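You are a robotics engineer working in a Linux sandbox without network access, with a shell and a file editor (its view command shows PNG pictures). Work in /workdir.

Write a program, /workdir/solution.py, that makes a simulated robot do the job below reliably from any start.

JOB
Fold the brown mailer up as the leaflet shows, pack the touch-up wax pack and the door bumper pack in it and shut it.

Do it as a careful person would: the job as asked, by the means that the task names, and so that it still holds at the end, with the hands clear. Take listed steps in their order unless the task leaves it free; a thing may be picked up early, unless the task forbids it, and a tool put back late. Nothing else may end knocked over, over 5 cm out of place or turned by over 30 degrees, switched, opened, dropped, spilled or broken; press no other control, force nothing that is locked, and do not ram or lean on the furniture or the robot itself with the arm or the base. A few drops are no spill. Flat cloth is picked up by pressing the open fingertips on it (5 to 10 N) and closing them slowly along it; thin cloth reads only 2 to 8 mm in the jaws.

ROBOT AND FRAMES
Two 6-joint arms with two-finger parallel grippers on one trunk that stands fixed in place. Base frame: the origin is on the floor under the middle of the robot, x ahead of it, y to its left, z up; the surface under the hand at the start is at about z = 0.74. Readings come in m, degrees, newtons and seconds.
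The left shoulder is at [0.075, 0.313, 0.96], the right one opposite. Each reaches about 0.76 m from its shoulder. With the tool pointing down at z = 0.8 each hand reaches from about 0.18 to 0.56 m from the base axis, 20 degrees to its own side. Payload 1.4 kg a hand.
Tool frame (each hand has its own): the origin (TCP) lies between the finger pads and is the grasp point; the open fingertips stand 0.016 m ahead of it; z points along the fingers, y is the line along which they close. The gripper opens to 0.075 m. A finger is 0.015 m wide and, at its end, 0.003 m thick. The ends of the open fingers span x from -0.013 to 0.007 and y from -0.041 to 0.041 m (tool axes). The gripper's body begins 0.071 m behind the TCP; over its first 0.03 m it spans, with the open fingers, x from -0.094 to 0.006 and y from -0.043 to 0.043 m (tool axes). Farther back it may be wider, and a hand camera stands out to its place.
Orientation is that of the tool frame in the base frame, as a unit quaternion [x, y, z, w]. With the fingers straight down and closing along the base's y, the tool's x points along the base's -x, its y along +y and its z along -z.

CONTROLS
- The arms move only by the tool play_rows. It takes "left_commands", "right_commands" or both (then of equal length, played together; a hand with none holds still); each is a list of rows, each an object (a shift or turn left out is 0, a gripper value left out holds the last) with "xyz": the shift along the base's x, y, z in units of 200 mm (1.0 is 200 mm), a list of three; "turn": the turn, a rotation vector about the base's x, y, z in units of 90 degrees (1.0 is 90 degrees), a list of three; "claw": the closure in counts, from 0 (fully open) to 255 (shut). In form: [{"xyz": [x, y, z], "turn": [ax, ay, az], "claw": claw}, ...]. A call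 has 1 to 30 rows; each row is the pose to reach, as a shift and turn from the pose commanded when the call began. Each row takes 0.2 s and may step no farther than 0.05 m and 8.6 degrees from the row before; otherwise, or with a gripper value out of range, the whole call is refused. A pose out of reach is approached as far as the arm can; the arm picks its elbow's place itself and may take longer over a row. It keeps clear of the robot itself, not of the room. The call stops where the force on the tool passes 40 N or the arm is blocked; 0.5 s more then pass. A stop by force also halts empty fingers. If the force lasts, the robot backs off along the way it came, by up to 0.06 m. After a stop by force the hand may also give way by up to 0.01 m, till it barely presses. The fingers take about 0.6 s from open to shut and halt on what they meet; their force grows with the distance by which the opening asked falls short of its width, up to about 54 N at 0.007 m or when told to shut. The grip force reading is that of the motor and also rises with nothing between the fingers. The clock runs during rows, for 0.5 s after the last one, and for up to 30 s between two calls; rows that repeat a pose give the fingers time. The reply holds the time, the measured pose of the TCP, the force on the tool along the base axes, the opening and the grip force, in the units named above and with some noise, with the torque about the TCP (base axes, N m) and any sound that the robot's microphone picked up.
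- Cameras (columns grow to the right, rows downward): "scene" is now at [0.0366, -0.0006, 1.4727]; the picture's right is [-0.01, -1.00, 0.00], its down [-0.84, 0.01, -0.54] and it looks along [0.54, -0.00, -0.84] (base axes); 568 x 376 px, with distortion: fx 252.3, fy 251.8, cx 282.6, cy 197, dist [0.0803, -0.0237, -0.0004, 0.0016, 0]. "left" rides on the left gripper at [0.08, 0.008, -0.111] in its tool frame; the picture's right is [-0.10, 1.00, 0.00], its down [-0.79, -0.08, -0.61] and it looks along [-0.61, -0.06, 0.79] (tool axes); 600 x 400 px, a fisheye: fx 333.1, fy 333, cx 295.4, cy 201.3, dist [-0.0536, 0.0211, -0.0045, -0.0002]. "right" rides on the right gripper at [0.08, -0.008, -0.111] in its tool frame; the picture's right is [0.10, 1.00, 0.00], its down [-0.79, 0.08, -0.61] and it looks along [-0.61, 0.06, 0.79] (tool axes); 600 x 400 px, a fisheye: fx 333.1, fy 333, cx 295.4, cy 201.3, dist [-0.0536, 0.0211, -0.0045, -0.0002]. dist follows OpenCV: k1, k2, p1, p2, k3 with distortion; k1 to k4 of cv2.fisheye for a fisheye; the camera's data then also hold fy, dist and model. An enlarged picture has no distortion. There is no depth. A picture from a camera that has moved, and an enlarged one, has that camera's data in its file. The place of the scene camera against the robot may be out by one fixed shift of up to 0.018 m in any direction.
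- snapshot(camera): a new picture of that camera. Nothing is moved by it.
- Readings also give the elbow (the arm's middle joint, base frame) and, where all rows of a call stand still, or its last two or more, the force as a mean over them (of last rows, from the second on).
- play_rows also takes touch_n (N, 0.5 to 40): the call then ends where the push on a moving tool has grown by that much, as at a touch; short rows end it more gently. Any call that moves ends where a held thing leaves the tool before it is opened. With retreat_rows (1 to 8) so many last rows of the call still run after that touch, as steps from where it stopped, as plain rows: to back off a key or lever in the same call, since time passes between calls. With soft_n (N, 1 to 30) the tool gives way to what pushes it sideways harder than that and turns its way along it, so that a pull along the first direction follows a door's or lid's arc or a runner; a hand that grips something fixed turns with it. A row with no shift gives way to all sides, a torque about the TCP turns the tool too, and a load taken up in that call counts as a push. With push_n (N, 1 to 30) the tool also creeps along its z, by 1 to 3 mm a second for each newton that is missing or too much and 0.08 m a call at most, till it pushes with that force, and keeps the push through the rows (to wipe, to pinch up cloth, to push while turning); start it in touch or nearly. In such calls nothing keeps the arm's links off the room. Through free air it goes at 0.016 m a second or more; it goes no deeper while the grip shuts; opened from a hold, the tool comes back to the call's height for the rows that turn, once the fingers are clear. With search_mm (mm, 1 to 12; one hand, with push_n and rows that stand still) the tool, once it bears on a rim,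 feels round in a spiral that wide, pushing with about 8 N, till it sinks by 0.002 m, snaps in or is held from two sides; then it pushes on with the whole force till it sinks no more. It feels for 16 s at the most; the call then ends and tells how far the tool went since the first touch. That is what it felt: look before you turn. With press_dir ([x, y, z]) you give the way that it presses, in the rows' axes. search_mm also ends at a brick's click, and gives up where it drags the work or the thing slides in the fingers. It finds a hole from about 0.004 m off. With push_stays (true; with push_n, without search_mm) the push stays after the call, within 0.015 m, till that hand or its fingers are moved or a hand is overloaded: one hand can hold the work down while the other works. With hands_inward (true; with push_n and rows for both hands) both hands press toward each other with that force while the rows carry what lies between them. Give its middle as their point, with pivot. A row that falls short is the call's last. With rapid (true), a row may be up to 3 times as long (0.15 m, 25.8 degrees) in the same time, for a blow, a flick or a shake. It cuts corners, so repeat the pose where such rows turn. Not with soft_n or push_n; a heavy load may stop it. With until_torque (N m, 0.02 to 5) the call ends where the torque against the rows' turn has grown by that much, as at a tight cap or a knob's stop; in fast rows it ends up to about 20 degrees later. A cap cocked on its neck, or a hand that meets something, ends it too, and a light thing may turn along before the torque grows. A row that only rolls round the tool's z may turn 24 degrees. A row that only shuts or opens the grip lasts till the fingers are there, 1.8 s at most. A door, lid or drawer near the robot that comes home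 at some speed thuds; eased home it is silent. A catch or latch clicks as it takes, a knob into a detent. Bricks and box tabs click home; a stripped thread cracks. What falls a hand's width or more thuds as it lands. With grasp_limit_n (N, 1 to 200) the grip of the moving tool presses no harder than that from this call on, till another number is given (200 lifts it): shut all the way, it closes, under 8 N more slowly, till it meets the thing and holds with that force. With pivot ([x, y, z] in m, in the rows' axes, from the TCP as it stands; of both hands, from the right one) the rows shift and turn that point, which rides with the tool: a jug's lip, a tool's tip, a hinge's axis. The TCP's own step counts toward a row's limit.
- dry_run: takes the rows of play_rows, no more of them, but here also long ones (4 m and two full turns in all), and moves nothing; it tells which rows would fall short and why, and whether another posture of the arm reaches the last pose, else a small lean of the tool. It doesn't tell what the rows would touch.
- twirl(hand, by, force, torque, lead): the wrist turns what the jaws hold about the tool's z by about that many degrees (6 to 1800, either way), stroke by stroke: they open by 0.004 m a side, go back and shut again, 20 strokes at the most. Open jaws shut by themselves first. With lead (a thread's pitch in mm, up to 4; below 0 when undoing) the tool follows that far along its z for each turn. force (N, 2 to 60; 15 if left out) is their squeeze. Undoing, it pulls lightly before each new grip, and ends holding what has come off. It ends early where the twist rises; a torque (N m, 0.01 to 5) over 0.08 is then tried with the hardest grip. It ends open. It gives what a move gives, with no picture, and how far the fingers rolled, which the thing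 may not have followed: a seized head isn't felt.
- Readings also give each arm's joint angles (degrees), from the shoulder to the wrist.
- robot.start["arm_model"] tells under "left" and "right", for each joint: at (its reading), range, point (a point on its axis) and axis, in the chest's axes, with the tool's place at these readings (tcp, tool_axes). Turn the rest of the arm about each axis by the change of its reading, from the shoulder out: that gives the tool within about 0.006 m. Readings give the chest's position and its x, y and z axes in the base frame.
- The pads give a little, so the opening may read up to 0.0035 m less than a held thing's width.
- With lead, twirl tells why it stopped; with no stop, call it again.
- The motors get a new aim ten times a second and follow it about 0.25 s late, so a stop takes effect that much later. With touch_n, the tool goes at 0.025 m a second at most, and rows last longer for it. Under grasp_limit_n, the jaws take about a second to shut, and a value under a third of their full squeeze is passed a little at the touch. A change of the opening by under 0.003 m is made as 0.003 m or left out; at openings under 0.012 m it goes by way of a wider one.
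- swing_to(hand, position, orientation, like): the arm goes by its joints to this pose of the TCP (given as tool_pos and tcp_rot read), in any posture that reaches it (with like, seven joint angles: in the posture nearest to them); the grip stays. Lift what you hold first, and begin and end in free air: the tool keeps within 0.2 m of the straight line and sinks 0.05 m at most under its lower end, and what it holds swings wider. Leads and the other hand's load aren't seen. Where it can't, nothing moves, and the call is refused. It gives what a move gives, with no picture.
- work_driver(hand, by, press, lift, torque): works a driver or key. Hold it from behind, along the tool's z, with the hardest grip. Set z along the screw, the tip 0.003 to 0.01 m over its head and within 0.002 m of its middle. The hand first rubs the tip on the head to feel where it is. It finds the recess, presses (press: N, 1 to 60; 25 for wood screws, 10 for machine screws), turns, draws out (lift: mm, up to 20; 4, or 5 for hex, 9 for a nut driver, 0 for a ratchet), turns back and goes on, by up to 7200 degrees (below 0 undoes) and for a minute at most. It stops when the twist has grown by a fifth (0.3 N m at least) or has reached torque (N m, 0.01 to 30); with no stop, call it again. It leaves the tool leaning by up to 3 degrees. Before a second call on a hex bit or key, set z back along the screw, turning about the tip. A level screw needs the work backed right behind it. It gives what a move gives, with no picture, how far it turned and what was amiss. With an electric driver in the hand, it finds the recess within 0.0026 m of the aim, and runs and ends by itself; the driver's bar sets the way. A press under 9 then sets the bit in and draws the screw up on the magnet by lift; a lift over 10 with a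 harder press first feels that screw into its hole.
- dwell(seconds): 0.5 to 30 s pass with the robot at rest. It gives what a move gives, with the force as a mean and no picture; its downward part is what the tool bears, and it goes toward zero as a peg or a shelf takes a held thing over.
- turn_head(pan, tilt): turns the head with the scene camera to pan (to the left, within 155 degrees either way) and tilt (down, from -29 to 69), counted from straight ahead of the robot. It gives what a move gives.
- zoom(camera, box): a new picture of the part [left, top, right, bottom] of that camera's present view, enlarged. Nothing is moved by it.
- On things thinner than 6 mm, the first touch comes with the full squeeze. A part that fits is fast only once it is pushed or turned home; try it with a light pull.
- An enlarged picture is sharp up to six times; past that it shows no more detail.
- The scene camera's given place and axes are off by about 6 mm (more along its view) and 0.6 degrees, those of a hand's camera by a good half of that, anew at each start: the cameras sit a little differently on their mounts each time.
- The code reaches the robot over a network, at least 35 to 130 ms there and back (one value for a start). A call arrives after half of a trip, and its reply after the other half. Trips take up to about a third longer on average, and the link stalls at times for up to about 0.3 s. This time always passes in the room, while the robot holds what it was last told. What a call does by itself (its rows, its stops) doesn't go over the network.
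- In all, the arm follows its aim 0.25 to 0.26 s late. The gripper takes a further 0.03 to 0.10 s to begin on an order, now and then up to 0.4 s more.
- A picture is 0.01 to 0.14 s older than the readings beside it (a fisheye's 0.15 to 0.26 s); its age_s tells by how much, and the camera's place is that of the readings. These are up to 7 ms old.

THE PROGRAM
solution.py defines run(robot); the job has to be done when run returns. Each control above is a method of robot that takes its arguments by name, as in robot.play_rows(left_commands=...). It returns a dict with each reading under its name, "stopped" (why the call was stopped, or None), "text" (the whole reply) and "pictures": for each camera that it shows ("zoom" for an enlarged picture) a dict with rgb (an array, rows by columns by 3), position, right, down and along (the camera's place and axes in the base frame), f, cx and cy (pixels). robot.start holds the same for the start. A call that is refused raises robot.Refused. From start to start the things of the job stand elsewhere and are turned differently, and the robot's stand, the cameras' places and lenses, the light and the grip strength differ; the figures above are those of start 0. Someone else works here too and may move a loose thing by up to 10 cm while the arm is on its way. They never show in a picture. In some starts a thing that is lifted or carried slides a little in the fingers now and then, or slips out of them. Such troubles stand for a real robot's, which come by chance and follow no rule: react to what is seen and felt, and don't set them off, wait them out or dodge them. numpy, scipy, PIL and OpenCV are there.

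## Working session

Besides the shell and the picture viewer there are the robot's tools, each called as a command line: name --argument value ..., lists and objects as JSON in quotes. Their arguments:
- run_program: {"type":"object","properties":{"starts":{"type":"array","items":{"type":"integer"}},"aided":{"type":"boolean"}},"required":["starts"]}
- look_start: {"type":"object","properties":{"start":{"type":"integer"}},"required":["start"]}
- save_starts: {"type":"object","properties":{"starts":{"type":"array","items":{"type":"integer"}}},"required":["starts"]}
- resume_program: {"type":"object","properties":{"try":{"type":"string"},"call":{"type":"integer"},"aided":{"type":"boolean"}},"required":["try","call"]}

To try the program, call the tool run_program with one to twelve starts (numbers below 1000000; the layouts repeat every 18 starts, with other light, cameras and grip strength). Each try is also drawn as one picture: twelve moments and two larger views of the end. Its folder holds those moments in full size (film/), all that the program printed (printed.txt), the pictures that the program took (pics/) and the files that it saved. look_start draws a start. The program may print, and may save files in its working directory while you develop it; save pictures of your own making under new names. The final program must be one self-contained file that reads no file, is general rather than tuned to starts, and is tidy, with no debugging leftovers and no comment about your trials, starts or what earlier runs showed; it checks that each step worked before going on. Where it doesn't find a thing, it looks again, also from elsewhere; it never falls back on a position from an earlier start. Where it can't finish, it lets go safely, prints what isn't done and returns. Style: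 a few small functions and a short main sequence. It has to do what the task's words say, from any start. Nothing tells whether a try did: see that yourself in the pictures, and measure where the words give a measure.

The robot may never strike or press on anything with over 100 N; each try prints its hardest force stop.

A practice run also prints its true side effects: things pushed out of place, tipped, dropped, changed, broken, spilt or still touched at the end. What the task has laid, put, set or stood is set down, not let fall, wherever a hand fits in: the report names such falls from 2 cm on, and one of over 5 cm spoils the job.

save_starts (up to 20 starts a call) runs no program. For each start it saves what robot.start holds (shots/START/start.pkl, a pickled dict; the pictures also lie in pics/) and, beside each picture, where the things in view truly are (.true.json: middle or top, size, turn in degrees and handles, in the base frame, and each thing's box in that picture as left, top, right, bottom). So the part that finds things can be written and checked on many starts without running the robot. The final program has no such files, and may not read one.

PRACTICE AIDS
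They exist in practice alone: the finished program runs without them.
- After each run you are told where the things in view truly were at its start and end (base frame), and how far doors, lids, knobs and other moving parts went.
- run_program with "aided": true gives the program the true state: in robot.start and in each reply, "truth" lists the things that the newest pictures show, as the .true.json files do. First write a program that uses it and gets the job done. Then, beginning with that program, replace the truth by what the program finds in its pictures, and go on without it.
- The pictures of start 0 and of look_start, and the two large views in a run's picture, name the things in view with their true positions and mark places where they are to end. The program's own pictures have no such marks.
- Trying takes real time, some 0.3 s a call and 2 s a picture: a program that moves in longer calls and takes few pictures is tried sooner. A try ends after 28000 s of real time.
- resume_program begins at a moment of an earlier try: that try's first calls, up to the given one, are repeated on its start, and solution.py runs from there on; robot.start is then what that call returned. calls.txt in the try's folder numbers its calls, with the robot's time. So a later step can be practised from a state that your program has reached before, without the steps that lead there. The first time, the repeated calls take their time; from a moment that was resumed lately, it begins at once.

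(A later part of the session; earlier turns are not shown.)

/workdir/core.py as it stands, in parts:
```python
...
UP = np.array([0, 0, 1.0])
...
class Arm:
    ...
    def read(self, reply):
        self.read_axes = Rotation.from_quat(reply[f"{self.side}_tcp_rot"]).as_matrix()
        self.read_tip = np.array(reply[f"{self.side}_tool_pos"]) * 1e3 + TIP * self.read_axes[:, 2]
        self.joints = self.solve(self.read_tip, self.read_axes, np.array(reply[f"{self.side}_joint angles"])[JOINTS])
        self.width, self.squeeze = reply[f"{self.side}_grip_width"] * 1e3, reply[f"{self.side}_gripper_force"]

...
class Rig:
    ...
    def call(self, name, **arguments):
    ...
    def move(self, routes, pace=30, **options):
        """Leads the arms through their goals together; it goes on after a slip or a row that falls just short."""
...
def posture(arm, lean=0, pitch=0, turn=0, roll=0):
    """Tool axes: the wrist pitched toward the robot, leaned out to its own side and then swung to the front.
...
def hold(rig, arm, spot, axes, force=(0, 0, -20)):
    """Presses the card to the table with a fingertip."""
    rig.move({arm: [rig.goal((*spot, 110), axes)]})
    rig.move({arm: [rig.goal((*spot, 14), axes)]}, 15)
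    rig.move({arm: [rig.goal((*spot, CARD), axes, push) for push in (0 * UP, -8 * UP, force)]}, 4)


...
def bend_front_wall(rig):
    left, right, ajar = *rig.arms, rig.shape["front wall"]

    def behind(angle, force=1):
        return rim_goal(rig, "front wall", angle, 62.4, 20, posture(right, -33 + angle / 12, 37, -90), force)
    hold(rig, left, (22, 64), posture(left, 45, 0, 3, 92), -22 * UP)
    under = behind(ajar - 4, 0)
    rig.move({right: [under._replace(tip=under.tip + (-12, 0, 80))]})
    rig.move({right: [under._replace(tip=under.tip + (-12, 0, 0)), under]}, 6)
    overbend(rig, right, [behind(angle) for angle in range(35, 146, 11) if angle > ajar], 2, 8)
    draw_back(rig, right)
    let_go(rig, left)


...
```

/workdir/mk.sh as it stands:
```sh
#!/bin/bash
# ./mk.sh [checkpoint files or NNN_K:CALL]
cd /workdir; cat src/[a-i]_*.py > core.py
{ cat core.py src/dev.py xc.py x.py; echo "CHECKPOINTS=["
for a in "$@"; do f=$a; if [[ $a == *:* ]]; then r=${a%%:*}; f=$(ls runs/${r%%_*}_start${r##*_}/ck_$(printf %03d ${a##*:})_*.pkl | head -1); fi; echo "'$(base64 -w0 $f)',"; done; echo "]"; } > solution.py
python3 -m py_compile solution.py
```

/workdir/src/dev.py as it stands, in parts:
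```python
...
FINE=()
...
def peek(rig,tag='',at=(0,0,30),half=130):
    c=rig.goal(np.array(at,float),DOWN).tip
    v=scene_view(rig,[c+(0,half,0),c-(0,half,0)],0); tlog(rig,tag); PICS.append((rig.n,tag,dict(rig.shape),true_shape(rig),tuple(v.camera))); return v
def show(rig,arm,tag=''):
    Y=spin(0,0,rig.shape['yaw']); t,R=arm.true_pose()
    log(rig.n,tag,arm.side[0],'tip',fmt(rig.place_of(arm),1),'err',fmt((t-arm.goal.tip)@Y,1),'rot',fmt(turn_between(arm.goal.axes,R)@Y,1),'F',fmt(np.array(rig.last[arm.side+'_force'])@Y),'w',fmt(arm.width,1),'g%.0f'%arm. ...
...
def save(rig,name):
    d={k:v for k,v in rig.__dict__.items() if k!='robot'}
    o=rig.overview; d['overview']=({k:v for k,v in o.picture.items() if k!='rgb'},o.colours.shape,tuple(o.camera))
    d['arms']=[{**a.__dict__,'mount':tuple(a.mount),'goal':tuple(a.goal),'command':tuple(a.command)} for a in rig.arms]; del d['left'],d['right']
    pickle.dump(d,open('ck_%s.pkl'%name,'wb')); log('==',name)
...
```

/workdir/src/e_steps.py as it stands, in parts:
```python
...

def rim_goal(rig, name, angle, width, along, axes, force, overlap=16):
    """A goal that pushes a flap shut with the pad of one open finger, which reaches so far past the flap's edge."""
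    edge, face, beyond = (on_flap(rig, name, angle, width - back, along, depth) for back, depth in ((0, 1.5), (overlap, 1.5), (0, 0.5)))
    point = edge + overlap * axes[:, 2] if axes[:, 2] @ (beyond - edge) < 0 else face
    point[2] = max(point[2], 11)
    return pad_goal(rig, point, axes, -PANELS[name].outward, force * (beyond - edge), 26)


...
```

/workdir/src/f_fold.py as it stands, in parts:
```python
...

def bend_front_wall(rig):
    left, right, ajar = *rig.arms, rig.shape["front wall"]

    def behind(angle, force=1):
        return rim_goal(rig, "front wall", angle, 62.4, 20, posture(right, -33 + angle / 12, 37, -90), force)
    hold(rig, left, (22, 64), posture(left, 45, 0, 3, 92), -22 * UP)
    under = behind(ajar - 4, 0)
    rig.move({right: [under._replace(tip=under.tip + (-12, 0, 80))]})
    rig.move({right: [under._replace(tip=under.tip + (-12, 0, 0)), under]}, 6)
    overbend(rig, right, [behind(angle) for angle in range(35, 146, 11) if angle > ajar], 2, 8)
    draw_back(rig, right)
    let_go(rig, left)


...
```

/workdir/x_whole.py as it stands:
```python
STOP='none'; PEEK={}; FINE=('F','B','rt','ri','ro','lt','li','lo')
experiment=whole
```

```bash
cd /workdir && cp old/v133/core.py solution.py; cut -c1-200 runs/141*/log.txt; ls runs/141*/pics
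```

```text
time gap 0.2 True
142 down 20 r tip -112.7 30.2 19.7 err -2.3 1.2 1.9 rot 0.4 -0.3 0.3 F -1 -1 4 w 25.9 g1
143 in -8 r tip -106.3 29.9 19.2 err 0.1 0.7 1.4 rot 0.3 -0.3 0.0 F -2 -1 1 w 25.9 g0
144 in -4 r tip -103.5 30.0 18.5 err -1.0 0.6 0.7 rot 0.2 -0.2 0.1 F -4 -5 2 w 25.9 g0
145 in 0 r tip -103.2 30.1 18.2 err -4.8 0.5 0.4 rot 0.2 -0.2 0.5 F -7 -5 7 w 25.9 g0
59.0 32.0 139.0 -38.0 95.0 -44.0 -148.0 173.0 -88.0 118.0 2.0 175.0 -88.0 88.0 2.0 178.0 -118.0 118.0
147 at TRUE 417 -5 -3  F=19.0 B=77.2 lfe=1 lbe=-1 rbe=-1
150 down 34 r tip -111.6 43.8 20.0 err -1.2 0.7 2.2 rot 0.5 -0.1 -0.2 F -1 0 3 w 25.9 g0
151 in -8 r tip -106.7 44.3 18.7 err -0.2 1.0 0.9 rot 0.3 -0.0 0.2 F -3 -2 2 w 25.9 g1
152 in -4 r tip -103.8 44.2 18.6 err -1.3 0.8 0.8 rot 0.3 0.0 0.1 F -4 -4 2 w 25.9 g0
153 in 0 r tip -103.5 44.2 18.1 err -5.0 0.6 0.3 rot 0.0 0.1 0.4 F -8 -6 8 w 25.9 g0
60.0 33.0 136.0 -35.0 96.0 -43.0 -148.0 173.0 -88.0 118.0 2.0 175.0 -88.0 88.0 2.0 178.0 -118.0 118.0
155 at TRUE 417 -5 -3  F=18.6 B=77.2 lfe=1 lbe=-1 rbe=-1
158 down -20 r tip -110.5 -10.9 19.1 err -0.0 0.0 1.3 rot 0.5 -0.2 0.0 F -1 -0 4 w 25.9 g0
159 in -8 r tip -106.1 -10.3 18.6 err 0.3 0.4 0.8 rot 0.2 -0.1 -0.1 F -3 -2 2 w 25.9 g0
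160 in -4 r tip -103.9 -9.8 18.0 err -1.5 0.7 0.2 rot 0.3 0.0 0.2 F -4 -4 6 w 25.9 g0
161 in 0 r tip -103.5 -9.9 18.0 err -5.1 0.5 0.2 rot 0.3 0.1 0.5 F -7 -7 10 w 25.9 g0
55.0 29.0 148.0 -43.0 92.0 -46.0 -148.0 173.0 -88.0 118.0 2.0 175.0 -88.0 88.0 2.0 178.0 -118.0 118.0
163 at TRUE 417 -5 -3  F=18.6 B=77.2 lfe=1 lbe=-1
171_zoom.json
171_zoom.png
181_right.json
181_right.png
182_zoom.json
182_zoom.png
190_right.json
190_right.png
191_zoom.json
191_zoom.png
198_right.json
198_right.png
199_zoom.json
199_zoom.png
```

```bash
cd /workdir && python3 - <<'EOF'
from PIL import Image
a=[Image.open('runs/141_start89/pics/%s.png'%n) for n in ('181_right','182_zoom')]
o=Image.new('RGB',(1200,400)); o.paste(a[0],(0,0)); o.paste(a[1],(600,0)); o.save('/tmp/m.png')
EOF
```

```text
(no output)
```

View /tmp/m.png

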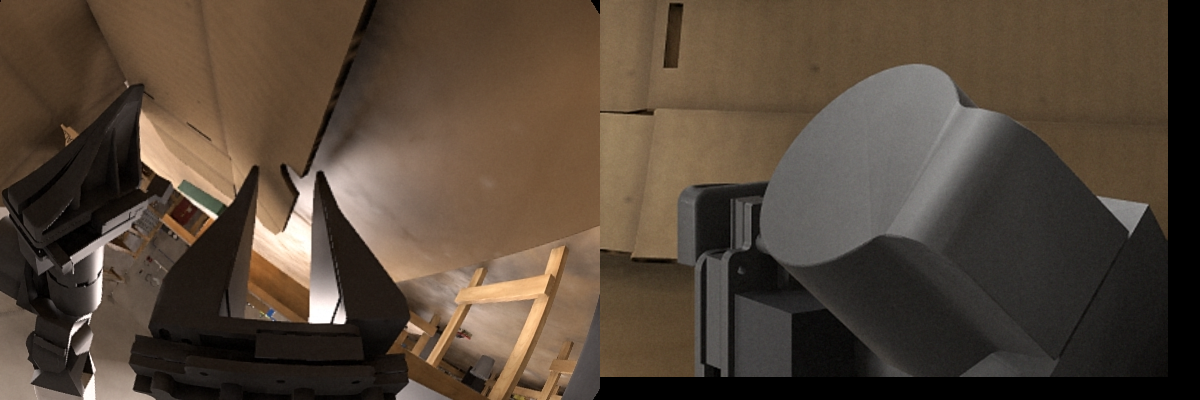

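```bash
cd /workdir && grep -n "rim_goal" src/*.py | cut -c1-200 && python3 - <<'EOF'
p='src/e_steps.py'; s=open(p).read()
s=s.replace("def rim_goal(rig, name, angle, width, along, axes, force, overlap=16):","def rim_goal(rig, name, angle, width, along, axes, force, jaws=26, overlap=16):")
s=s.replace("force * (beyond - edge), 26)","force * (beyond - edge), jaws)")
open(p,'w').write(s)
p='src/f_fold.py'; s=open(p).read()
s=s.replace('''        return rim_goal(rig, "front wall", angle, 62.4, 20, posture(right, -33 + angle / 12, 37, -90), force)
''','''        jaws = np.interp(angle, (35, 70), (42, 26))
        return rim_goal(rig, "front wall", angle, 62.4, 20, posture(right, -33 + angle / 12, 37, -90), force, jaws)
''')
s=s.replace('''def bend_front_wall(rig):
''','''def bend_front_wall(rig):
    """Gets a finger under the edge of the front wall and pushes the wall over."""
''')
open(p,'w').write(s)
EOF
cat > x.py <<'EOF'
STOP='fold_ears'; PEEK={'bend_front_wall':('bend_front_wall',)}; FINE=('F','B')
experiment=whole
EOF
./mk.sh 140_89:137
```

```text
src/e_steps.py:103:def rim_goal(rig, name, angle, width, along, axes, force, overlap=16):
src/f_fold.py:81:        return rim_goal(rig, "front wall", angle, 62.4, 20, posture(right, -33 + angle / 12, 37, -90), force)
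src/f_fold.py:125:        return rim_goal(rig, inner, curled / 2, 60.6, 0, posture(arm, lean, 10), 1)
```

resume_program --try "140_start89" --call 137 --aided true

```text
start 89: the program ran to its end; ended at 376 s after 31 calls; force stops 0; side effects: none; picture: runs/142_start89/film.png
truly, at the start (base frame, m): brown mailer middle [0.351, -0.031, 0.741], turned -122.0 degrees; touch-up wax pack middle [0.446, 0.342, 0.749], turned -149.0 degrees; brown mailer inside top [0.355, -0.033, 0.743], turned -122.0 degrees; door bumper pack middle [0.493, -0.341, 0.749], turned -170.0 degrees; brown mailer right outer wall middle [0.285, -0.137, 0.741], turned to -0.0 degrees (shut 90.0, open 0.0); brown mailer left front ear middle [0.339, 0.112, 0.741], turned to -0.0 degrees (shut 90.0, open 0.0); brown mailer right wall top middle [0.266, -0.167, 0.741], turned to 0.0 degrees (shut 90.0, open 0.0); brown mailer right back ear middle [0.363, -0.175, 0.741], turned to 0.0 degrees (shut 90.0, open 0.0); brown mailer front wall middle [0.277, 0.016, 0.741], turned to 0.0 degrees (shut 90.0, open 0.0); brown mailer right inner wall middle [0.248, -0.196, 0.741], turned to 0.0 degrees (shut 90.0, open 0.0); brown mailer right front ear middle [0.217, -0.082, 0.741], turned to -0.0 degrees (shut 90.0, open 0.0); brown mailer left outer wall middle [0.418, 0.075, 0.741], turned to -0.0 degrees (shut 90.0, open 0.0); brown mailer left wall top middle [0.436, 0.104, 0.741], turned to 0.0 degrees (shut 90.0, open 0.0); brown mailer back wall middle [0.426, -0.078, 0.741], turned to -0.0 degrees (shut 90.0, open 0.0); brown mailer left inner wall middle [0.455, 0.133, 0.741], turned to 0.0 degrees (shut 90.0, open 0.0); brown mailer right lid wing middle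 [0.443, -0.213, 0.741], turned to 0.0 degrees (shut 90.0, open 0.0)
truly, at the end (base frame, m): brown mailer middle [0.412, -0.003, 0.741], turned -93.0 degrees; touch-up wax pack middle [0.446, 0.342, 0.749], turned -149.0 degrees; brown mailer inside top [0.416, -0.003, 0.743], turned -93.0 degrees; door bumper pack middle [0.493, -0.341, 0.749], turned -170.0 degrees; brown mailer right inner wall middle [0.402, -0.197, 0.742], turned to 0.0 degrees (shut 90.0, open 0.0); brown mailer left inner wall middle [0.423, 0.191, 0.742], turned to 0.1 degrees (shut 90.0, open 0.0); brown mailer right wall top middle [0.404, -0.163, 0.742], turned to -0.0 degrees (shut 90.0, open 0.0); brown mailer left front ear middle [0.358, 0.115, 0.771], turned to -1.1 degrees (shut 90.0, open 0.0); brown mailer right front ear middle [0.345, -0.114, 0.771], turned to -1.1 degrees (shut 90.0, open 0.0); brown mailer left wall top middle [0.421, 0.157, 0.742], turned to -0.1 degrees (shut 90.0, open 0.0); brown mailer right lid wing middle [0.489, -0.112, 0.857], turned to 7.7 degrees (shut 90.0, open 0.0); brown mailer right outer wall middle [0.406, -0.128, 0.742], turned to 0.1 degrees (shut 90.0, open 0.0); brown mailer left outer wall middle [0.419, 0.122, 0.742], turned to 0.2 degrees (shut 90.0, open 0.0); brown mailer left lid wing middle [0.504, 0.097, 0.856], turned to 0.1 degrees (shut 90.0, open 0.0); brown mailer right back ear middle [0.47, -0.121, 0.771], turned to -1.0 degrees (shut 90.0, open 0.0); brown mailer left back ear middle [0.483, 0.108, 0.771], turned to -1.0 degrees (shut 90.0, open 0.0)
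truly, parts that move: brown mailer right outer wall turns from 90 (shut) to 0 (open) degrees: -0 at the start, -0 to 0.1 on the way, 0.1 at the end; brown mailer left front ear turns from 90 (shut) to 0 (open) degrees: -0 at the start, -9 to 1.2 on the way, -1.1 at the end; brown mailer right wall top turns from 90 (shut) to 0 (open) degrees: 0 at the start, 0 to 0 on the way, -0 at the end; brown mailer right back ear turns from 90 (shut) to 0 (open) degrees: 0 at the start, -1 to 0 on the way, -1 at the end; brown mailer front wall turns from 90 (shut) to 0 (open) degrees: 0 at the start, 0 to 139.3 on the way, 82.3 at the end; brown mailer right inner wall turns from 90 (shut) to 0 (open) degrees: 0 at the start, 0 to 0 on the way, 0 at the end; brown mailer right front ear turns from 90 (shut) to 0 (open) degrees: -0 at the start, -9 to -0 on the way, -1.1 at the end; brown mailer left outer wall turns from 90 (shut) to 0 (open) degrees: -0 at the start, -0 to 0.2 on the way, 0.2 at the end
```

```bash
cd /workdir && cp old/v133/core.py solution.py; cut -c1-200 runs/142*/log.txt | head -32
```

```text
time gap 0.2 True
== 137_bend_front_wall
138 hold:870 l tip 21.5 64.6 109.4 err -0.5 0.6 -0.6 rot 0.2 -0.1 0.1 F -6 1 1 w 0.0 g44
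139 hold:871 l tip 21.3 63.3 14.3 err -0.7 -0.7 0.3 rot -0.0 -0.3 -0.0 F 0 -1 2 w 0.0 g43
140 hold:872 l tip 18.5 65.1 3.6 err -3.5 1.1 0.8 rot 0.4 0.5 -0.1 F -1 0 21 w 0.0 g43
141 bend_front_wall:1054 r tip -104.5 28.2 100.9 err -0.9 -0.8 -1.0 rot -0.3 0.3 -0.1 F -0 -3 3 w 42.6 g0
142 bend_front_wall TRUE 417 -5 -3  F=25.1 B=77.2 lfe=1 lbe=-1 rbe=-1
143 bend_front_wall:1055 r tip -103.9 27.5 21.6 err -12.2 -2.2 -0.3 rot -0.4 1.4 1.2 F -11 -8 14 w 42.6 g0
144 bend_front_wall TRUE 417 -5 -3  F=25.1 B=77.2 lfe=1 lbe=-1 rbe=-1
145 push_along:936 r tip -81.0 29.9 37.6 err 3.0 0.3 2.1 rot 0.4 -1.0 -0.1 F -2 -0 -7 w 42.6 g1
146 push_along:936 r tip -79.5 29.4 41.9 err -0.9 -0.2 -1.2 rot 0.0 -0.0 0.3 F -2 1 -6 w 37.0 g1
147 push_along:936 r tip -74.5 28.9 46.2 err -2.7 -0.7 -3.0 rot -0.3 0.5 0.5 F -3 -0 -5 w 31.8 g1
148 push_along:936 r tip -63.3 23.0 51.2 err 0.2 3.0 1.2 rot 0.5 -0.6 0.3 F -4 3 -2 w 27.0 g2
149 push_along:936 r tip -58.3 22.4 51.4 err -3.0 2.4 -1.1 rot 0.3 0.4 0.7 F -7 -2 -0 w 27.0 g2
150 push_along:936 r tip -50.8 18.8 50.9 err -4.5 -1.2 -2.5 rot 0.3 0.9 0.2 F -11 -3 2 w 27.0 g2
151 push_along:936 r tip -34.4 18.8 53.1 err 3.0 -1.2 0.4 rot 0.3 -0.3 -0.6 F -8 -3 1 w 27.0 g2
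152 push_along:936 r tip -25.3 19.5 50.7 err 3.4 -0.5 0.5 rot 0.1 -0.7 -0.8 F -10 -3 3 w 27.0 g2
153 push_along:936 r tip -18.8 19.7 47.4 err 1.8 -0.3 1.2 rot 0.4 -0.5 -0.6 F -7 -1 4 w 27.0 g2
154 push_along:936 r tip -11.6 20.3 41.3 err 1.8 0.3 0.6 rot 0.1 -0.1 -0.4 F -6 -1 6 w 26.9 g1
155 push_along:936 r tip -9.7 20.7 38.0 err -2.4 0.7 4.1 rot 0.3 0.7 0.1 F -10 -6 11 w 26.9 g1
157 overbend:949 r tip -57.5 18.9 51.1 err -2.2 -1.1 -1.4 rot -0.4 0.2 0.0 F 3 3 -2 w 26.7 g0
157 overbend:949 l tip 9.2 55.8 4.0 err -12.8 -8.2 1.2 rot -2.4 2.3 -1.2 F 1 0 20 w 0.0 g44
158 draw_back:954 r tip -83.4 -28.4 109.8 err 0.3 -0.2 0.2 rot 0.2 -0.1 0.1 F 1 3 -0 w 26.7 g0
159 let_go:865 l tip 5.2 119.7 65.8 err -0.8 0.4 -1.9 rot 0.0 0.2 -0.1 F -0 -2 -3 w 0.0 g44
161 SV 418 -5 1 d(-1 +0 +0.3) F=82. B=78. lfe=-2. rfe=0. lbe=-2. rbe=-2. L=-1. rw=11. ag 0.21
== 161_carry_box
162 enter:959 r tip -57.4 -71.6 105.5 err -0.8 -0.3 -1.0 rot -0.2 -0.0 0.0 F -3 -2 1 w 31.7 g0
163 enter:960 r tip -57.7 -22.6 43.2 err -1.1 -0.6 -0.2 rot 0.1 0.0 0.1 F -2 -2 1 w 31.7 g0
164 carry_box:1359 r tip -54.7 -20.3 44.3 err 1.9 1.7 0.9 rot 0.3 -0.5 -0.0 F -1 -1 0 w 2.7 g29
165 carry_box:1363 r tip -53.9 -20.8 45.0 err 2.7 1.2 1.6 rot 0.2 -0.7 0.1 F 5 1 -2 w 2.7 g29
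166 let_go:865 r tip -55.0 -77.5 115.4 err -1.2 -1.3 -0.5 rot -0.3 0.1 -0.2 F -1 1 -2 w 29.8 g0
168 SV 406 -0 -3 d(-0 +0 +0.1) F=82. B=76. lfe=-2. rfe=-2. lbe=-2. rbe=-2. L=-2. rw=10. ag 0.22
```

```bash
cd /workdir && cat > x.py <<'EOF'
STOP='carry_box'; PEEK={}; FINE=('F','B')
def experiment(rig):
    left, right, ajar = *rig.arms, rig.shape["front wall"]
    hold(rig, left, (22, 64), posture(left, 45, 0, 3, 92), -22 * UP)
    under = rim_goal(rig, "front wall", ajar-4, 62.4, 20, posture(right, -33 + (ajar-4) / 12, 37, -90), 0, 42)
    at=lambda u,h: under._replace(tip=under.tip + (u, 0, h))
    rig.move({right: [at(-12,80)]})
    for h in 12,8,4,0,-4,-8:
        rig.move({right: [at(-12,h)]}, 4); show(rig,right,'down %d'%h)
    rig.move({right: [at(-12,6)]}, 4)
    for d in -8,-4,0,4,8:
        rig.move({right: [at(d,6)]}, 4); show(rig,right,'in %d'%d)
        if d in (0,8): rig.call('snapshot',camera='right'); peek(rig,'at',(-90,10,20),90)
EOF
./mk.sh 140_89:137
```

```text
(no output)
```

resume_program --try "140_start89" --call 137 --aided true

```text
start 89: the program ran to its end; ended at 334 s after 20 calls; force stops 0; side effects: care box is still touched; care box front is still touched; picture: runs/143_start89/film.png
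truly, at the start (base frame, m): brown mailer middle [0.351, -0.031, 0.741], turned -122.0 degrees; touch-up wax pack middle [0.446, 0.342, 0.749], turned -149.0 degrees; brown mailer inside top [0.355, -0.033, 0.743], turned -122.0 degrees; door bumper pack middle [0.493, -0.341, 0.749], turned -170.0 degrees; brown mailer right outer wall middle [0.285, -0.137, 0.741], turned to -0.0 degrees (shut 90.0, open 0.0); brown mailer left front ear middle [0.339, 0.112, 0.741], turned to -0.0 degrees (shut 90.0, open 0.0); brown mailer right wall top middle [0.266, -0.167, 0.741], turned to 0.0 degrees (shut 90.0, open 0.0); brown mailer right back ear middle [0.363, -0.175, 0.741], turned to 0.0 degrees (shut 90.0, open 0.0); brown mailer front wall middle [0.277, 0.016, 0.741], turned to 0.0 degrees (shut 90.0, open 0.0); brown mailer right inner wall middle [0.248, -0.196, 0.741], turned to 0.0 degrees (shut 90.0, open 0.0); brown mailer right front ear middle [0.217, -0.082, 0.741], turned to -0.0 degrees (shut 90.0, open 0.0); brown mailer left outer wall middle [0.418, 0.075, 0.741], turned to -0.0 degrees (shut 90.0, open 0.0); brown mailer left wall top middle [0.436, 0.104, 0.741], turned to 0.0 degrees (shut 90.0, open 0.0); brown mailer back wall middle [0.426, -0.078, 0.741], turned to -0.0 degrees (shut 90.0, open 0.0); brown mailer left inner wall middle [0.455, 0.133, 0.741], turned to 0.0 degrees (shut 90.0, open 0.0); brown mailer right lid wing middle [0.443, -0.213, 0.741], turned to 0.0 degrees (shut 90.0, open 0.0)
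truly, at the end (base frame, m): brown mailer middle [0.417, -0.005, 0.741], turned -93.0 degrees; touch-up wax pack middle [0.446, 0.342, 0.749], turned -149.0 degrees; brown mailer inside top [0.421, -0.006, 0.743], turned -93.0 degrees; door bumper pack middle [0.493, -0.341, 0.749], turned -170.0 degrees; brown mailer front wall middle [0.333, -0.001, 0.755], turned to 25.1 degrees (shut 90.0, open 0.0); brown mailer left outer wall middle [0.424, 0.119, 0.742], turned to 0.0 degrees (shut 90.0, open 0.0); brown mailer left back ear middle [0.487, 0.106, 0.771], turned to -1.0 degrees (shut 90.0, open 0.0); brown mailer left wall top middle [0.426, 0.154, 0.742], turned to -0.1 degrees (shut 90.0, open 0.0); brown mailer back wall middle [0.481, -0.009, 0.772], turned to 77.2 degrees (shut 90.0, open 0.0); brown mailer left front ear middle [0.34, 0.114, 0.755], turned to 1.2 degrees (shut 90.0, open 0.0); brown mailer left lid wing middle [0.506, 0.095, 0.857], turned to 0.1 degrees (shut 90.0, open 0.0); brown mailer left inner wall middle [0.428, 0.188, 0.742], turned to 0.1 degrees (shut 90.0, open 0.0); brown mailer right front ear middle [0.327, -0.115, 0.754], turned to 0.0 degrees (shut 90.0, open 0.0); brown mailer lid middle [0.5, -0.01, 0.857], turned to 0.3 degrees (shut 90.0, open 0.0); brown mailer right outer wall middle [0.41, -0.13, 0.742], turned to 0.0 degrees (shut 90.0, open 0.0); brown mailer right back ear middle [0.474, -0.124, 0.771], turned to -1.0 degrees (shut 90.0, open 0.0)
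truly, parts that move: brown mailer right outer wall turns from 90 (shut) to 0 (open) degrees: -0 at the start, -0 to -0 on the way, 0 at the end; brown mailer left front ear turns from 90 (shut) to 0 (open) degrees: -0 at the start, -0 to 1.2 on the way, 1.2 at the end; brown mailer right wall top turns from 90 (shut) to 0 (open) degrees: 0 at the start, 0 to 0 on the way, -0 at the end; brown mailer right back ear turns from 90 (shut) to 0 (open) degrees: 0 at the start, -1 to 0 on the way, -1 at the end; brown mailer front wall turns from 90 (shut) to 0 (open) degrees: 0 at the start, 0 to 25.1 on the way, 25.1 at the end; brown mailer right inner wall turns from 90 (shut) to 0 (open) degrees: 0 at the start, 0 to 0 on the way, 0 at the end; brown mailer right front ear turns from 90 (shut) to 0 (open) degrees: -0 at the start, -0 to -0 on the way, 0 at the end; brown mailer left outer wall turns from 90 (shut) to 0 (open) degrees: -0 at the start, -0 to -0 on the way, 0 at the end
```

```bash
cd /workdir && cp old/v133/core.py solution.py; cut -c1-200 runs/143*/log.txt | head -32
```

```text
time gap 0.2 True
142 down 12 r tip -107.2 27.9 31.3 err -3.6 -1.2 -2.7 rot -0.2 0.3 0.1 F -1 -1 3 w 42.6 g0
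143 down 8 r tip -107.1 28.3 27.8 err -3.5 -0.7 -2.1 rot -0.1 0.2 0.1 F 0 0 3 w 42.6 g0
144 down 4 r tip -107.0 28.5 24.8 err -3.4 -0.6 -1.2 rot 0.0 0.2 0.2 F 1 1 2 w 42.6 g0
145 down 0 r tip -106.8 28.7 22.8 err -3.2 -0.3 0.8 rot 0.1 0.1 0.2 F 1 -1 5 w 42.6 g0
146 down -4 r tip -106.6 28.6 22.6 err -3.0 -0.5 4.7 rot 0.4 -0.1 0.1 F -3 -2 11 w 42.6 g0
147 down -8 r tip -106.1 28.9 22.0 err -2.5 -0.2 8.1 rot 0.4 -0.2 0.1 F -6 -8 16 w 42.4 g0
149 in -8 r tip -99.8 28.6 28.3 err -0.2 -0.6 0.3 rot -0.1 0.1 0.1 F -3 -3 0 w 42.6 g0
150 in -4 r tip -95.8 29.1 28.6 err -0.2 -0.4 0.7 rot -0.1 0.1 0.0 F -3 -3 1 w 42.6 g0
151 in 0 r tip -91.1 28.6 27.7 err 0.5 -1.0 -0.2 rot -0.2 0.1 0.0 F -1 -1 -1 w 42.6 g0
153 at TRUE 417 -5 -3  F=25.1 B=77.2 lfe=1 lbe=-1 rbe=-1
154 in 4 r tip -87.9 28.7 27.8 err -0.3 -1.1 -0.2 rot -0.2 0.1 0.0 F -3 -3 2 w 42.6 g0
155 in 8 r tip -83.8 29.4 28.0 err -0.2 -0.6 -0.0 rot -0.1 0.1 0.1 F -2 -2 2 w 42.6 g0
157 at TRUE 417 -5 -3  F=25.1 B=77.2 lfe=1 lbe=-1 rbe=-1
```

```bash
cd /workdir && python3 - <<'EOF'
p='src/e_steps.py'; s=open(p).read()
s=s.replace("force, jaws=26, overlap=16):","force, overlap=16):").replace("force * (beyond - edge), jaws)","force * (beyond - edge), 26)")
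open(p,'w').write(s)
p='src/f_fold.py'; s=open(p).read()
s=s.replace('''        jaws = np.interp(angle, (35, 70), (42, 26))
''','').replace("37, -90), force, jaws)","37, -90), force)")
s=s.replace('''    rig.move({right: [under._replace(tip=under.tip + (-12, 0, 0)), under]}, 6)
''','''    rig.move({right: [under._replace(tip=under.tip + (ahead, 0, 5)) for ahead in (-12, 0)]}, 6)
''')
open(p,'w').write(s)
EOF
cat > x.py <<'EOF'
STOP='carry_box'; PEEK={'bend_front_wall':('bend_front_wall',)}; FINE=('F','B')
experiment=whole
EOF
./mk.sh 140_89:137; diff core.py old/v133/core.py
```

```text
1017,1020c1017
<     """Holds the front wall flat and tips the rest up by the right wing, till the crease between them stays ajar.
< 
<     What the crease is ajar already tips the mailer up as soon as the front wall is held down.
<     """
---
>     """Holds the front wall flat and tips the rest up by the right wing, till the crease between them stays ajar."""
1023d1019
<     tilts = np.linspace(max(rig.shape["front wall"], 0), 50, 6)
1026c1022
<         rig.shape["back wall"] = np.interp(tilt, tilts[[0, -1]], (back, 61))
---
>         rig.shape["back wall"] = back - 0.36 * tilt
1031,1036c1027,1029
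<     enter(rig, right, grip(tilts[0], 60, 0, ajar))
<     rig.move({right: [grip(tilts[0])] * 5}, 8, grasp_limit_n=25)
<     rig.call("dwell", seconds=3)
<     if not 1 < right.width < 6:
<         raise Trouble("the wing is not between the fingers")
<     rig.move({right: [grip(tilt, 0, 1.5) for tilt in tilts[1:]]}, 8)
---
>     enter(rig, right, grip(0, 60, 0, ajar))
>     rig.move({right: [grip(0)] * 5}, 8, grasp_limit_n=15)
>     rig.move({right: [grip(tilt, 0, 1.5) for tilt in range(10, 51, 10)]}, 8)
1042c1035
<     draw_back(rig, right, 50)
---
>     draw_back(rig, right)
1046d1038
<     """Gets a finger under the edge of the front wall and pushes the wall over."""
1054c1046
<     rig.move({right: [under._replace(tip=under.tip + (ahead, 0, 5)) for ahead in (-12, 0)]}, 6)
---
>     rig.move({right: [under._replace(tip=under.tip + (-12, 0, 0)), under]}, 6)
```

resume_program --try "140_start89" --call 137 --aided true

```text
start 89: the program ran to its end; ended at 358 s after 25 calls; force stops 0; side effects: none; picture: runs/144_start89/film.png
truly, at the start (base frame, m): brown mailer middle [0.351, -0.031, 0.741], turned -122.0 degrees; touch-up wax pack middle [0.446, 0.342, 0.749], turned -149.0 degrees; brown mailer inside top [0.355, -0.033, 0.743], turned -122.0 degrees; door bumper pack middle [0.493, -0.341, 0.749], turned -170.0 degrees; brown mailer right outer wall middle [0.285, -0.137, 0.741], turned to -0.0 degrees (shut 90.0, open 0.0); brown mailer left front ear middle [0.339, 0.112, 0.741], turned to -0.0 degrees (shut 90.0, open 0.0); brown mailer right wall top middle [0.266, -0.167, 0.741], turned to 0.0 degrees (shut 90.0, open 0.0); brown mailer right back ear middle [0.363, -0.175, 0.741], turned to 0.0 degrees (shut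 90.0, open 0.0); brown mailer front wall middle [0.277, 0.016, 0.741], turned to 0.0 degrees (shut 90.0, open 0.0); brown mailer right inner wall middle [0.248, -0.196, 0.741], turned to 0.0 degrees (shut 90.0, open 0.0); brown mailer right front ear middle [0.217, -0.082, 0.741], turned to -0.0 degrees (shut 90.0, open 0.0); brown mailer left outer wall middle [0.418, 0.075, 0.741], turned to -0.0 degrees (shut 90.0, open 0.0); brown mailer left wall top middle [0.436, 0.104, 0.741], turned to 0.0 degrees (shut 90.0, open 0.0); brown mailer back wall middle [0.426, -0.078, 0.741], turned to -0.0 degrees (shut 90.0, open 0.0); brown mailer left inner wall middle [0.455, 0.133, 0.741], turned to 0.0 degrees (shut 90.0, open 0.0); brown mailer right lid wing middle [0.443, -0.213, 0.741], turned to 0.0 degrees (shut 90.0, open 0.0)
truly, at the end (base frame, m): brown mailer middle [0.423, -0.008, 0.741], turned -91.0 degrees; touch-up wax pack middle [0.446, 0.342, 0.749], turned -149.0 degrees; brown mailer inside top [0.427, -0.008, 0.743], turned -91.0 degrees; door bumper pack middle [0.493, -0.341, 0.749], turned -170.0 degrees; brown mailer right inner wall middle [0.421, -0.202, 0.742], turned to 0.0 degrees (shut 90.0, open 0.0); brown mailer left inner wall middle [0.425, 0.186, 0.742], turned to 0.1 degrees (shut 90.0, open 0.0); brown mailer right front ear middle [0.361, -0.122, 0.771], turned to -1.0 degrees (shut 90.0, open 0.0); brown mailer right wall top middle [0.421, -0.168, 0.742], turned to -0.0 degrees (shut 90.0, open 0.0); brown mailer left front ear middle [0.363, 0.108, 0.771], turned to -1.0 degrees (shut 90.0, open 0.0); brown mailer left wall top middle [0.424, 0.152, 0.742], turned to -0.1 degrees (shut 90.0, open 0.0); brown mailer right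 outer wall middle [0.422, -0.133, 0.742], turned to 0.0 degrees (shut 90.0, open 0.0); brown mailer right lid wing middle [0.501, -0.114, 0.858], turned to 7.7 degrees (shut 90.0, open 0.0); brown mailer left outer wall middle [0.424, 0.117, 0.742], turned to 0.0 degrees (shut 90.0, open 0.0); brown mailer left lid wing middle [0.506, 0.097, 0.857], turned to 0.1 degrees (shut 90.0, open 0.0); brown mailer right back ear middle [0.486, -0.123, 0.771], turned to -1.0 degrees (shut 90.0, open 0.0); brown mailer left back ear middle [0.488, 0.107, 0.771], turned to -1.0 degrees (shut 90.0, open 0.0)
truly, parts that move: brown mailer right outer wall turns from 90 (shut) to 0 (open) degrees: -0 at the start, -0 to -0 on the way, 0 at the end; brown mailer left front ear turns from 90 (shut) to 0 (open) degrees: -0 at the start, -11.1 to 1.2 on the way, -1 at the end; brown mailer right wall top turns from 90 (shut) to 0 (open) degrees: 0 at the start, 0 to 0 on the way, -0 at the end; brown mailer right back ear turns from 90 (shut) to 0 (open) degrees: 0 at the start, -1 to 0 on the way, -1 at the end; brown mailer front wall turns from 90 (shut) to 0 (open) degrees: 0 at the start, 0 to 140.3 on the way, 83.1 at the end; brown mailer right inner wall turns from 90 (shut) to 0 (open) degrees: 0 at the start, 0 to 0 on the way, 0 at the end; brown mailer right front ear turns from 90 (shut) to 0 (open) degrees: -0 at the start, -11.1 to -0 on the way, -1 at the end; brown mailer left outer wall turns from 90 (shut) to 0 (open) degrees: -0 at the start, -0 to -0 on the way, 0 at the end
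```

```bash
cd /workdir && cp old/v133/core.py solution.py; cut -c1-200 runs/144*/log.txt | sed -n '6,12p;24,27p'
```

```text
141 bend_front_wall:1053 r tip -111.7 28.2 96.5 err -1.3 -0.8 -1.3 rot 0.0 0.4 -0.1 F -2 -4 1 w 25.9 g0
142 bend_front_wall TRUE 417 -5 -3  F=25.1 B=77.2 lfe=1 lbe=-1 rbe=-1
143 bend_front_wall:1054 r tip -100.2 28.3 20.8 err -1.7 -1.3 -2.0 rot -0.4 0.1 -0.0 F -3 -3 4 w 25.9 g0
144 bend_front_wall TRUE 417 -5 -3  F=20.6 B=77.2 lfe=1 lbe=-1 rbe=-1
145 push_along:936 r tip -89.4 29.7 32.9 err 1.5 0.1 1.4 rot 0.1 -0.5 -0.1 F -1 -1 -4 w 26.1 g1
146 push_along:936 r tip -84.4 29.3 39.5 err -0.9 -0.3 -0.9 rot -0.0 0.3 0.2 F -2 -0 -6 w 26.2 g1
147 push_along:936 r tip -77.2 28.9 45.6 err -2.8 -0.7 -2.2 rot -0.1 0.1 0.2 F -4 1 -5 w 26.2 g2
159 draw_back:954 r tip -84.3 -28.8 108.3 err -0.6 -0.7 -1.4 rot -0.1 -0.0 -0.3 F -0 0 -2 w 25.9 g0
160 let_go:865 l tip 3.6 121.6 65.7 err -1.9 0.9 -2.1 rot 0.3 0.4 -0.2 F -0 -1 -3 w 0.0 g43
162 SV 417 -5 -0 d(-1 +1 +0.7) F=82. B=78. lfe=-2. rfe=0. lbe=-2. rbe=-2. L=-2. rw=10. ag 0.22
STOPPED
```

```bash
cd /workdir && sed -i 's/    What the crease is ajar already tips the mailer up as soon as the front wall is held down./    If the crease is a little ajar already, holding the front wall down tips the mailer up by that much./' src/f_fold.py && cp x_whole.py x.py && ./mk.sh && cp core.py solution.py && mkdir -p old/v145 && cp -r core.py src old/v145/; python3 -m pyflakes solution.py; awk 'length>140' solution.py | wc -l
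```

```text
2
python3.13: No module named pyflakes
```

run_program --starts '[96,97,98,99,100,101,102,103,104,105,106,107]'

```text
start 96: the program ran to its end; ended at 1120 s after 473 calls; force stops 0; side effects: none; picture: runs/145_start96/film.png
truly, at the start (base frame, m): brown mailer middle [0.307, -0.071, 0.741], turned -114.0 degrees; touch-up wax pack middle [0.434, 0.258, 0.749], turned -87.0 degrees; brown mailer inside top [0.311, -0.073, 0.743], turned -114.0 degrees; door bumper pack middle [0.446, -0.473, 0.749], turned -2.0 degrees; brown mailer right back ear middle [0.339, -0.212, 0.741], turned to 0.0 degrees (shut 90.0, open 0.0); brown mailer right outer wall middle [0.256, -0.185, 0.741], turned to -0.0 degrees (shut 90.0, open 0.0); brown mailer right wall top middle [0.241, -0.217, 0.741], turned to 0.0 degrees (shut 90.0, open 0.0); brown mailer right inner wall middle [0.227, -0.248, 0.741], turned to 0.0 degrees (shut 90.0, open 0.0); brown mailer right lid wing middle [0.423, -0.24, 0.741], turned to 0.0 degrees (shut 90.0, open 0.0); brown mailer left front ear middle [0.276, 0.069, 0.741], turned to -0.0 degrees (shut 90.0, open 0.0); brown mailer back wall middle [0.388, -0.108, 0.741], turned to -0.0 degrees (shut 90.0, open 0.0); brown mailer left outer wall middle [0.359, 0.042, 0.741], turned to -0.0 degrees (shut 90.0, open 0.0); brown mailer front wall middle [0.228, -0.035, 0.741], turned to 0.0 degrees (shut 90.0, open 0.0); brown mailer right front ear middle [0.181, -0.14, 0.741], turned to -0.0 degrees (shut 90.0, open 0.0); brown mailer lid middle [0.466, -0.144, 0.741], turned to -0.0 degrees (shut 90.0, open 0.0); brown mailer left wall top middle [0.374, 0.074, 0.741], turned to 0.0 degrees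 (shut 90.0, open 0.0)
truly, at the end (base frame, m): brown mailer middle [0.365, 0.004, 0.741], turned -79.0 degrees; touch-up wax pack middle [0.368, 0.012, 0.752], turned -79.0 degrees; black bar pull middle [0.481, 0.65, 0.825], turned -95.0 degrees; cabinet hinge carton middle [0.32, 0.73, 0.832], turned 180.0 degrees; brown mailer left wall top middle [0.348, 0.093, 0.805], turned to 81.2 degrees (shut 90.0, open 0.0); brown mailer left outer wall middle [0.347, 0.096, 0.773], turned to 89.6 degrees (shut 90.0, open 0.0); brown mailer left inner wall middle [0.349, 0.089, 0.775], turned to 98.0 degrees (shut 90.0, open 0.0); brown mailer left lid wing middle [0.351, 0.085, 0.779], turned to 89.1 degrees (shut 90.0, open 0.0); brown mailer right wall top middle [0.382, -0.084, 0.805], turned to 83.7 degrees (shut 90.0, open 0.0); brown mailer right outer wall middle [0.383, -0.087, 0.773], turned to 89.6 degrees (shut 90.0, open 0.0); brown mailer right inner wall middle [0.382, -0.08, 0.774], turned to 95.6 degrees (shut 90.0, open 0.0); brown mailer right lid wing middle [0.382, -0.076, 0.779], turned to 89.1 degrees (shut 90.0, open 0.0); brown mailer right back ear middle [0.413, -0.078, 0.771], turned to 89.5 degrees (shut 90.0, open 0.0)
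truly, parts that move: brown mailer right back ear turns from 90 (shut) to 0 (open) degrees: 0 at the start, -5 to 146 on the way, 89.5 at the end; brown mailer right outer wall turns from 90 (shut) to 0 (open) degrees: -0 at the start, -0.3 to 96.3 on the way, 89.6 at the end; brown mailer right wall top turns from 90 (shut) to 0 (open) degrees: 0 at the start, -0.1 to 99.2 on the way, 83.7 at the end; brown mailer right inner wall turns from 90 (shut) to 0 (open) degrees: 0 at the start, 0 to 104.2 on the way, 95.6 at the end; brown mailer right lid wing turns from 90 (shut) to 0 (open) degrees: 0 at the start, -0.7 to 150.4 on the way, 89.1 at the end; brown mailer left front ear turns from 90 (shut) to 0 (open) degrees: -0 at the start, -9.5 to 148.3 on the way, 89.5 at the end; brown mailer back wall turns from 90 (shut) to 0 (open) degrees: -0 at the start, -0 to 138.1 on the way, 90.9 at the end; brown mailer left outer wall turns from 90 (shut) to 0 (open) degrees: -0 at the start, -0.2 to 90.4 on the way, 89.6 at the end
The mailer is folded, packed and shut.

start 97: the program ran to its end; ended at 1079 s after 472 calls; force stops 0; side effects: none; picture: runs/145_start97/film.png
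truly, at the start (base frame, m): brown mailer middle [0.441, 0.05, 0.741], turned -98.0 degrees; touch-up wax pack middle [0.524, 0.394, 0.749], turned 113.0 degrees; brown mailer inside top [0.445, 0.049, 0.743], turned -98.0 degrees; door bumper pack middle [0.548, -0.296, 0.749], turned -129.0 degrees; brown mailer left front ear middle [0.37, 0.176, 0.741], turned to -0.0 degrees (shut 90.0, open 0.0); brown mailer left outer wall middle [0.458, 0.174, 0.741], turned to -0.0 degrees (shut 90.0, open 0.0); brown mailer left wall top middle [0.462, 0.208, 0.741], turned to 0.0 degrees (shut 90.0, open 0.0); brown mailer left inner wall middle [0.467, 0.242, 0.741], turned to 0.0 degrees (shut 90.0, open 0.0); brown mailer front wall middle [0.354, 0.062, 0.741], turned to 0.0 degrees (shut 90.0, open 0.0); brown mailer left back ear middle [0.542, 0.152, 0.741], turned to 0.0 degrees (shut 90.0, open 0.0); brown mailer back wall middle [0.528, 0.038, 0.741], turned to -0.0 degrees (shut 90.0, open 0.0); brown mailer right front ear middle [0.339, -0.052, 0.741], turned to -0.0 degrees (shut 90.0, open 0.0); brown mailer right outer wall middle [0.424, -0.074, 0.741], turned to -0.0 degrees (shut 90.0, open 0.0); brown mailer left lid wing middle [0.628, 0.131, 0.741], turned to 0.0 degrees (shut 90.0, open 0.0); brown mailer right wall top middle [0.419, -0.108, 0.741], turned to 0.0 degrees (shut 90.0, open 0.0); brown mailer right back ear middle [0.511, -0.076, 0.741], turned to 0.0 degrees (shut 90.0, open 0.0)
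truly, at the end (base frame, m): brown mailer middle [0.358, 0.014, 0.741], turned -78.0 degrees; touch-up wax pack middle [0.363, 0.023, 0.752], turned 102.0 degrees; door bumper pack middle [0.374, 0.008, 0.77], turned -77.0 degrees; brown mailer left wall top middle [0.339, 0.102, 0.804], turned to 93.0 degrees (shut 90.0, open 0.0); brown mailer left outer wall middle [0.338, 0.106, 0.773], turned to 89.6 degrees (shut 90.0, open 0.0); brown mailer left inner wall middle [0.34, 0.099, 0.773], turned to 86.3 degrees (shut 90.0, open 0.0); brown mailer left lid wing middle [0.342, 0.095, 0.779], turned to 89.4 degrees (shut 90.0, open 0.0); brown mailer right wall top middle [0.378, -0.074, 0.805], turned to 82.8 degrees (shut 90.0, open 0.0); brown mailer right front ear middle [0.347, -0.08, 0.772], turned to 89.5 degrees (shut 90.0, open 0.0); brown mailer right outer wall middle [0.378, -0.077, 0.773], turned to 89.6 degrees (shut 90.0, open 0.0); brown mailer right inner wall middle [0.377, -0.07, 0.774], turned to 96.5 degrees (shut 90.0, open 0.0); brown mailer right lid wing middle [0.377, -0.066, 0.779], turned to 89.1 degrees (shut 90.0, open 0.0)
truly, parts that move: brown mailer left front ear turns from 90 (shut) to 0 (open) degrees: -0 at the start, -10.7 to 147.8 on the way, 89.5 at the end; brown mailer left outer wall turns from 90 (shut) to 0 (open) degrees: -0 at the start, -0 to 90.4 on the way, 89.6 at the end; brown mailer left wall top turns from 90 (shut) to 0 (open) degrees: 0 at the start, -0.1 to 99.4 on the way, 93 at the end; brown mailer left inner wall turns from 90 (shut) to 0 (open) degrees: 0 at the start, 0 to 104.5 on the way, 86.3 at the end; brown mailer front wall turns from 90 (shut) to 0 (open) degrees: 0 at the start, 0 to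 140.1 on the way, 89.3 at the end; brown mailer left back ear turns from 90 (shut) to 0 (open) degrees: 0 at the start, -7.7 to 144.4 on the way, 89.5 at the end; brown mailer back wall turns from 90 (shut) to 0 (open) degrees: -0 at the start, -0 to 139.9 on the way, 91.1 at the end; brown mailer right front ear turns from 90 (shut) to 0 (open) degrees: -0 at the start, -10.7 to 148.1 on the way, 89.5 at the end
The mailer is folded, packed and shut.

start 98: the program ran to its end; ended at 1292 s after 694 calls; force stops 0; side effects: none; picture: runs/145_start98/film.png
truly, at the start (base frame, m): brown mailer middle [0.453, -0.1, 0.741], turned -120.0 degrees; touch-up wax pack middle [0.571, 0.252, 0.749], turned -66.0 degrees; brown mailer inside top [0.457, -0.102, 0.743], turned -120.0 degrees; door bumper pack middle [0.568, -0.398, 0.749], turned -104.0 degrees; cabinet hinge carton middle [0.47, 0.78, 0.832], turned 180.0 degrees; black bar pull middle [0.631, 0.7, 0.825], turned -95.0 degrees; brown mailer right inner wall middle [0.357, -0.268, 0.741], turned to 0.0 degrees (shut 90.0, open 0.0); brown mailer right wall top middle [0.374, -0.239, 0.741], turned to 0.0 degrees (shut 90.0, open 0.0); brown mailer right outer wall middle [0.391, -0.208, 0.741], turned to -0.0 degrees (shut 90.0, open 0.0); brown mailer right back ear middle [0.471, -0.243, 0.741], turned to 0.0 degrees (shut 90.0, open 0.0); brown mailer right front ear middle [0.321, -0.157, 0.741], turned to -0.0 degrees (shut 90.0, open 0.0)
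truly, at the end (base frame, m): brown mailer middle [0.366, 0.006, 0.741], turned -77.0 degrees; touch-up wax pack middle [0.368, 0.015, 0.752], turned -77.0 degrees; brown mailer left wall top middle [0.345, 0.094, 0.804], turned to 91.8 degrees (shut 90.0, open 0.0); brown mailer left outer wall middle [0.344, 0.097, 0.773], turned to 89.6 degrees (shut 90.0, open 0.0); brown mailer left inner wall middle [0.346, 0.09, 0.773], turned to 87.6 degrees (shut 90.0, open 0.0); brown mailer left lid wing middle [0.348, 0.086, 0.779], turned to 90.5 degrees (shut 90.0, open 0.0); brown mailer right wall top middle [0.386, -0.082, 0.805], turned to 86.8 degrees (shut 90.0, open 0.0); brown mailer right outer wall middle [0.387, -0.085, 0.773], turned to 89.6 degrees (shut 90.0, open 0.0); brown mailer right inner wall middle [0.385, -0.078, 0.774], turned to 92.6 degrees (shut 90.0, open 0.0); brown mailer right lid wing middle [0.385, -0.074, 0.779], turned to 89.1 degrees (shut 90.0, open 0.0); brown mailer right back ear middle [0.416, -0.075, 0.771], turned to 89.5 degrees (shut 90.0, open 0.0); cabinet hinge carton middle [0.47, 0.78, 0.832], turned 180.0 degrees
truly, parts that move: brown mailer right inner wall turns from 90 (shut) to 0 (open) degrees: 0 at the start, 0 to 108.9 on the way, 92.6 at the end; brown mailer right wall top turns from 90 (shut) to 0 (open) degrees: 0 at the start, -0.1 to 96.4 on the way, 86.8 at the end; brown mailer right outer wall turns from 90 (shut) to 0 (open) degrees: -0 at the start, -0.4 to 94.5 on the way, 89.6 at the end; brown mailer right back ear turns from 90 (shut) to 0 (open) degrees: 0 at the start, -8.4 to 143.3 on the way, 89.5 at the end; brown mailer right front ear turns from 90 (shut) to 0 (open) degrees: -0 at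 the start, -12.3 to 145.7 on the way, 89.5 at the end; brown mailer right lid wing turns from 90 (shut) to 0 (open) degrees: 0 at the start, -4.5 to 149.8 on the way, 89.1 at the end; brown mailer back wall turns from 90 (shut) to 0 (open) degrees: -0 at the start, -0 to 140.2 on the way, 90.9 at the end; brown mailer front wall turns from 90 (shut) to 0 (open) degrees: 0 at the start, 0 to 140.8 on the way, 89.4 at the end
stow_pack: a move was cut short (out of reach)
stow_pack: a move was cut short (out of reach)
stow_pack: a move was cut short (out of reach)
stow_pack: a move was cut short (out of reach)
The mailer is folded, packed and shut.

start 99: the program ran to its end; ended at 1066 s after 462 calls; force stops 0; side effects: none; picture: runs/145_start99/film.png
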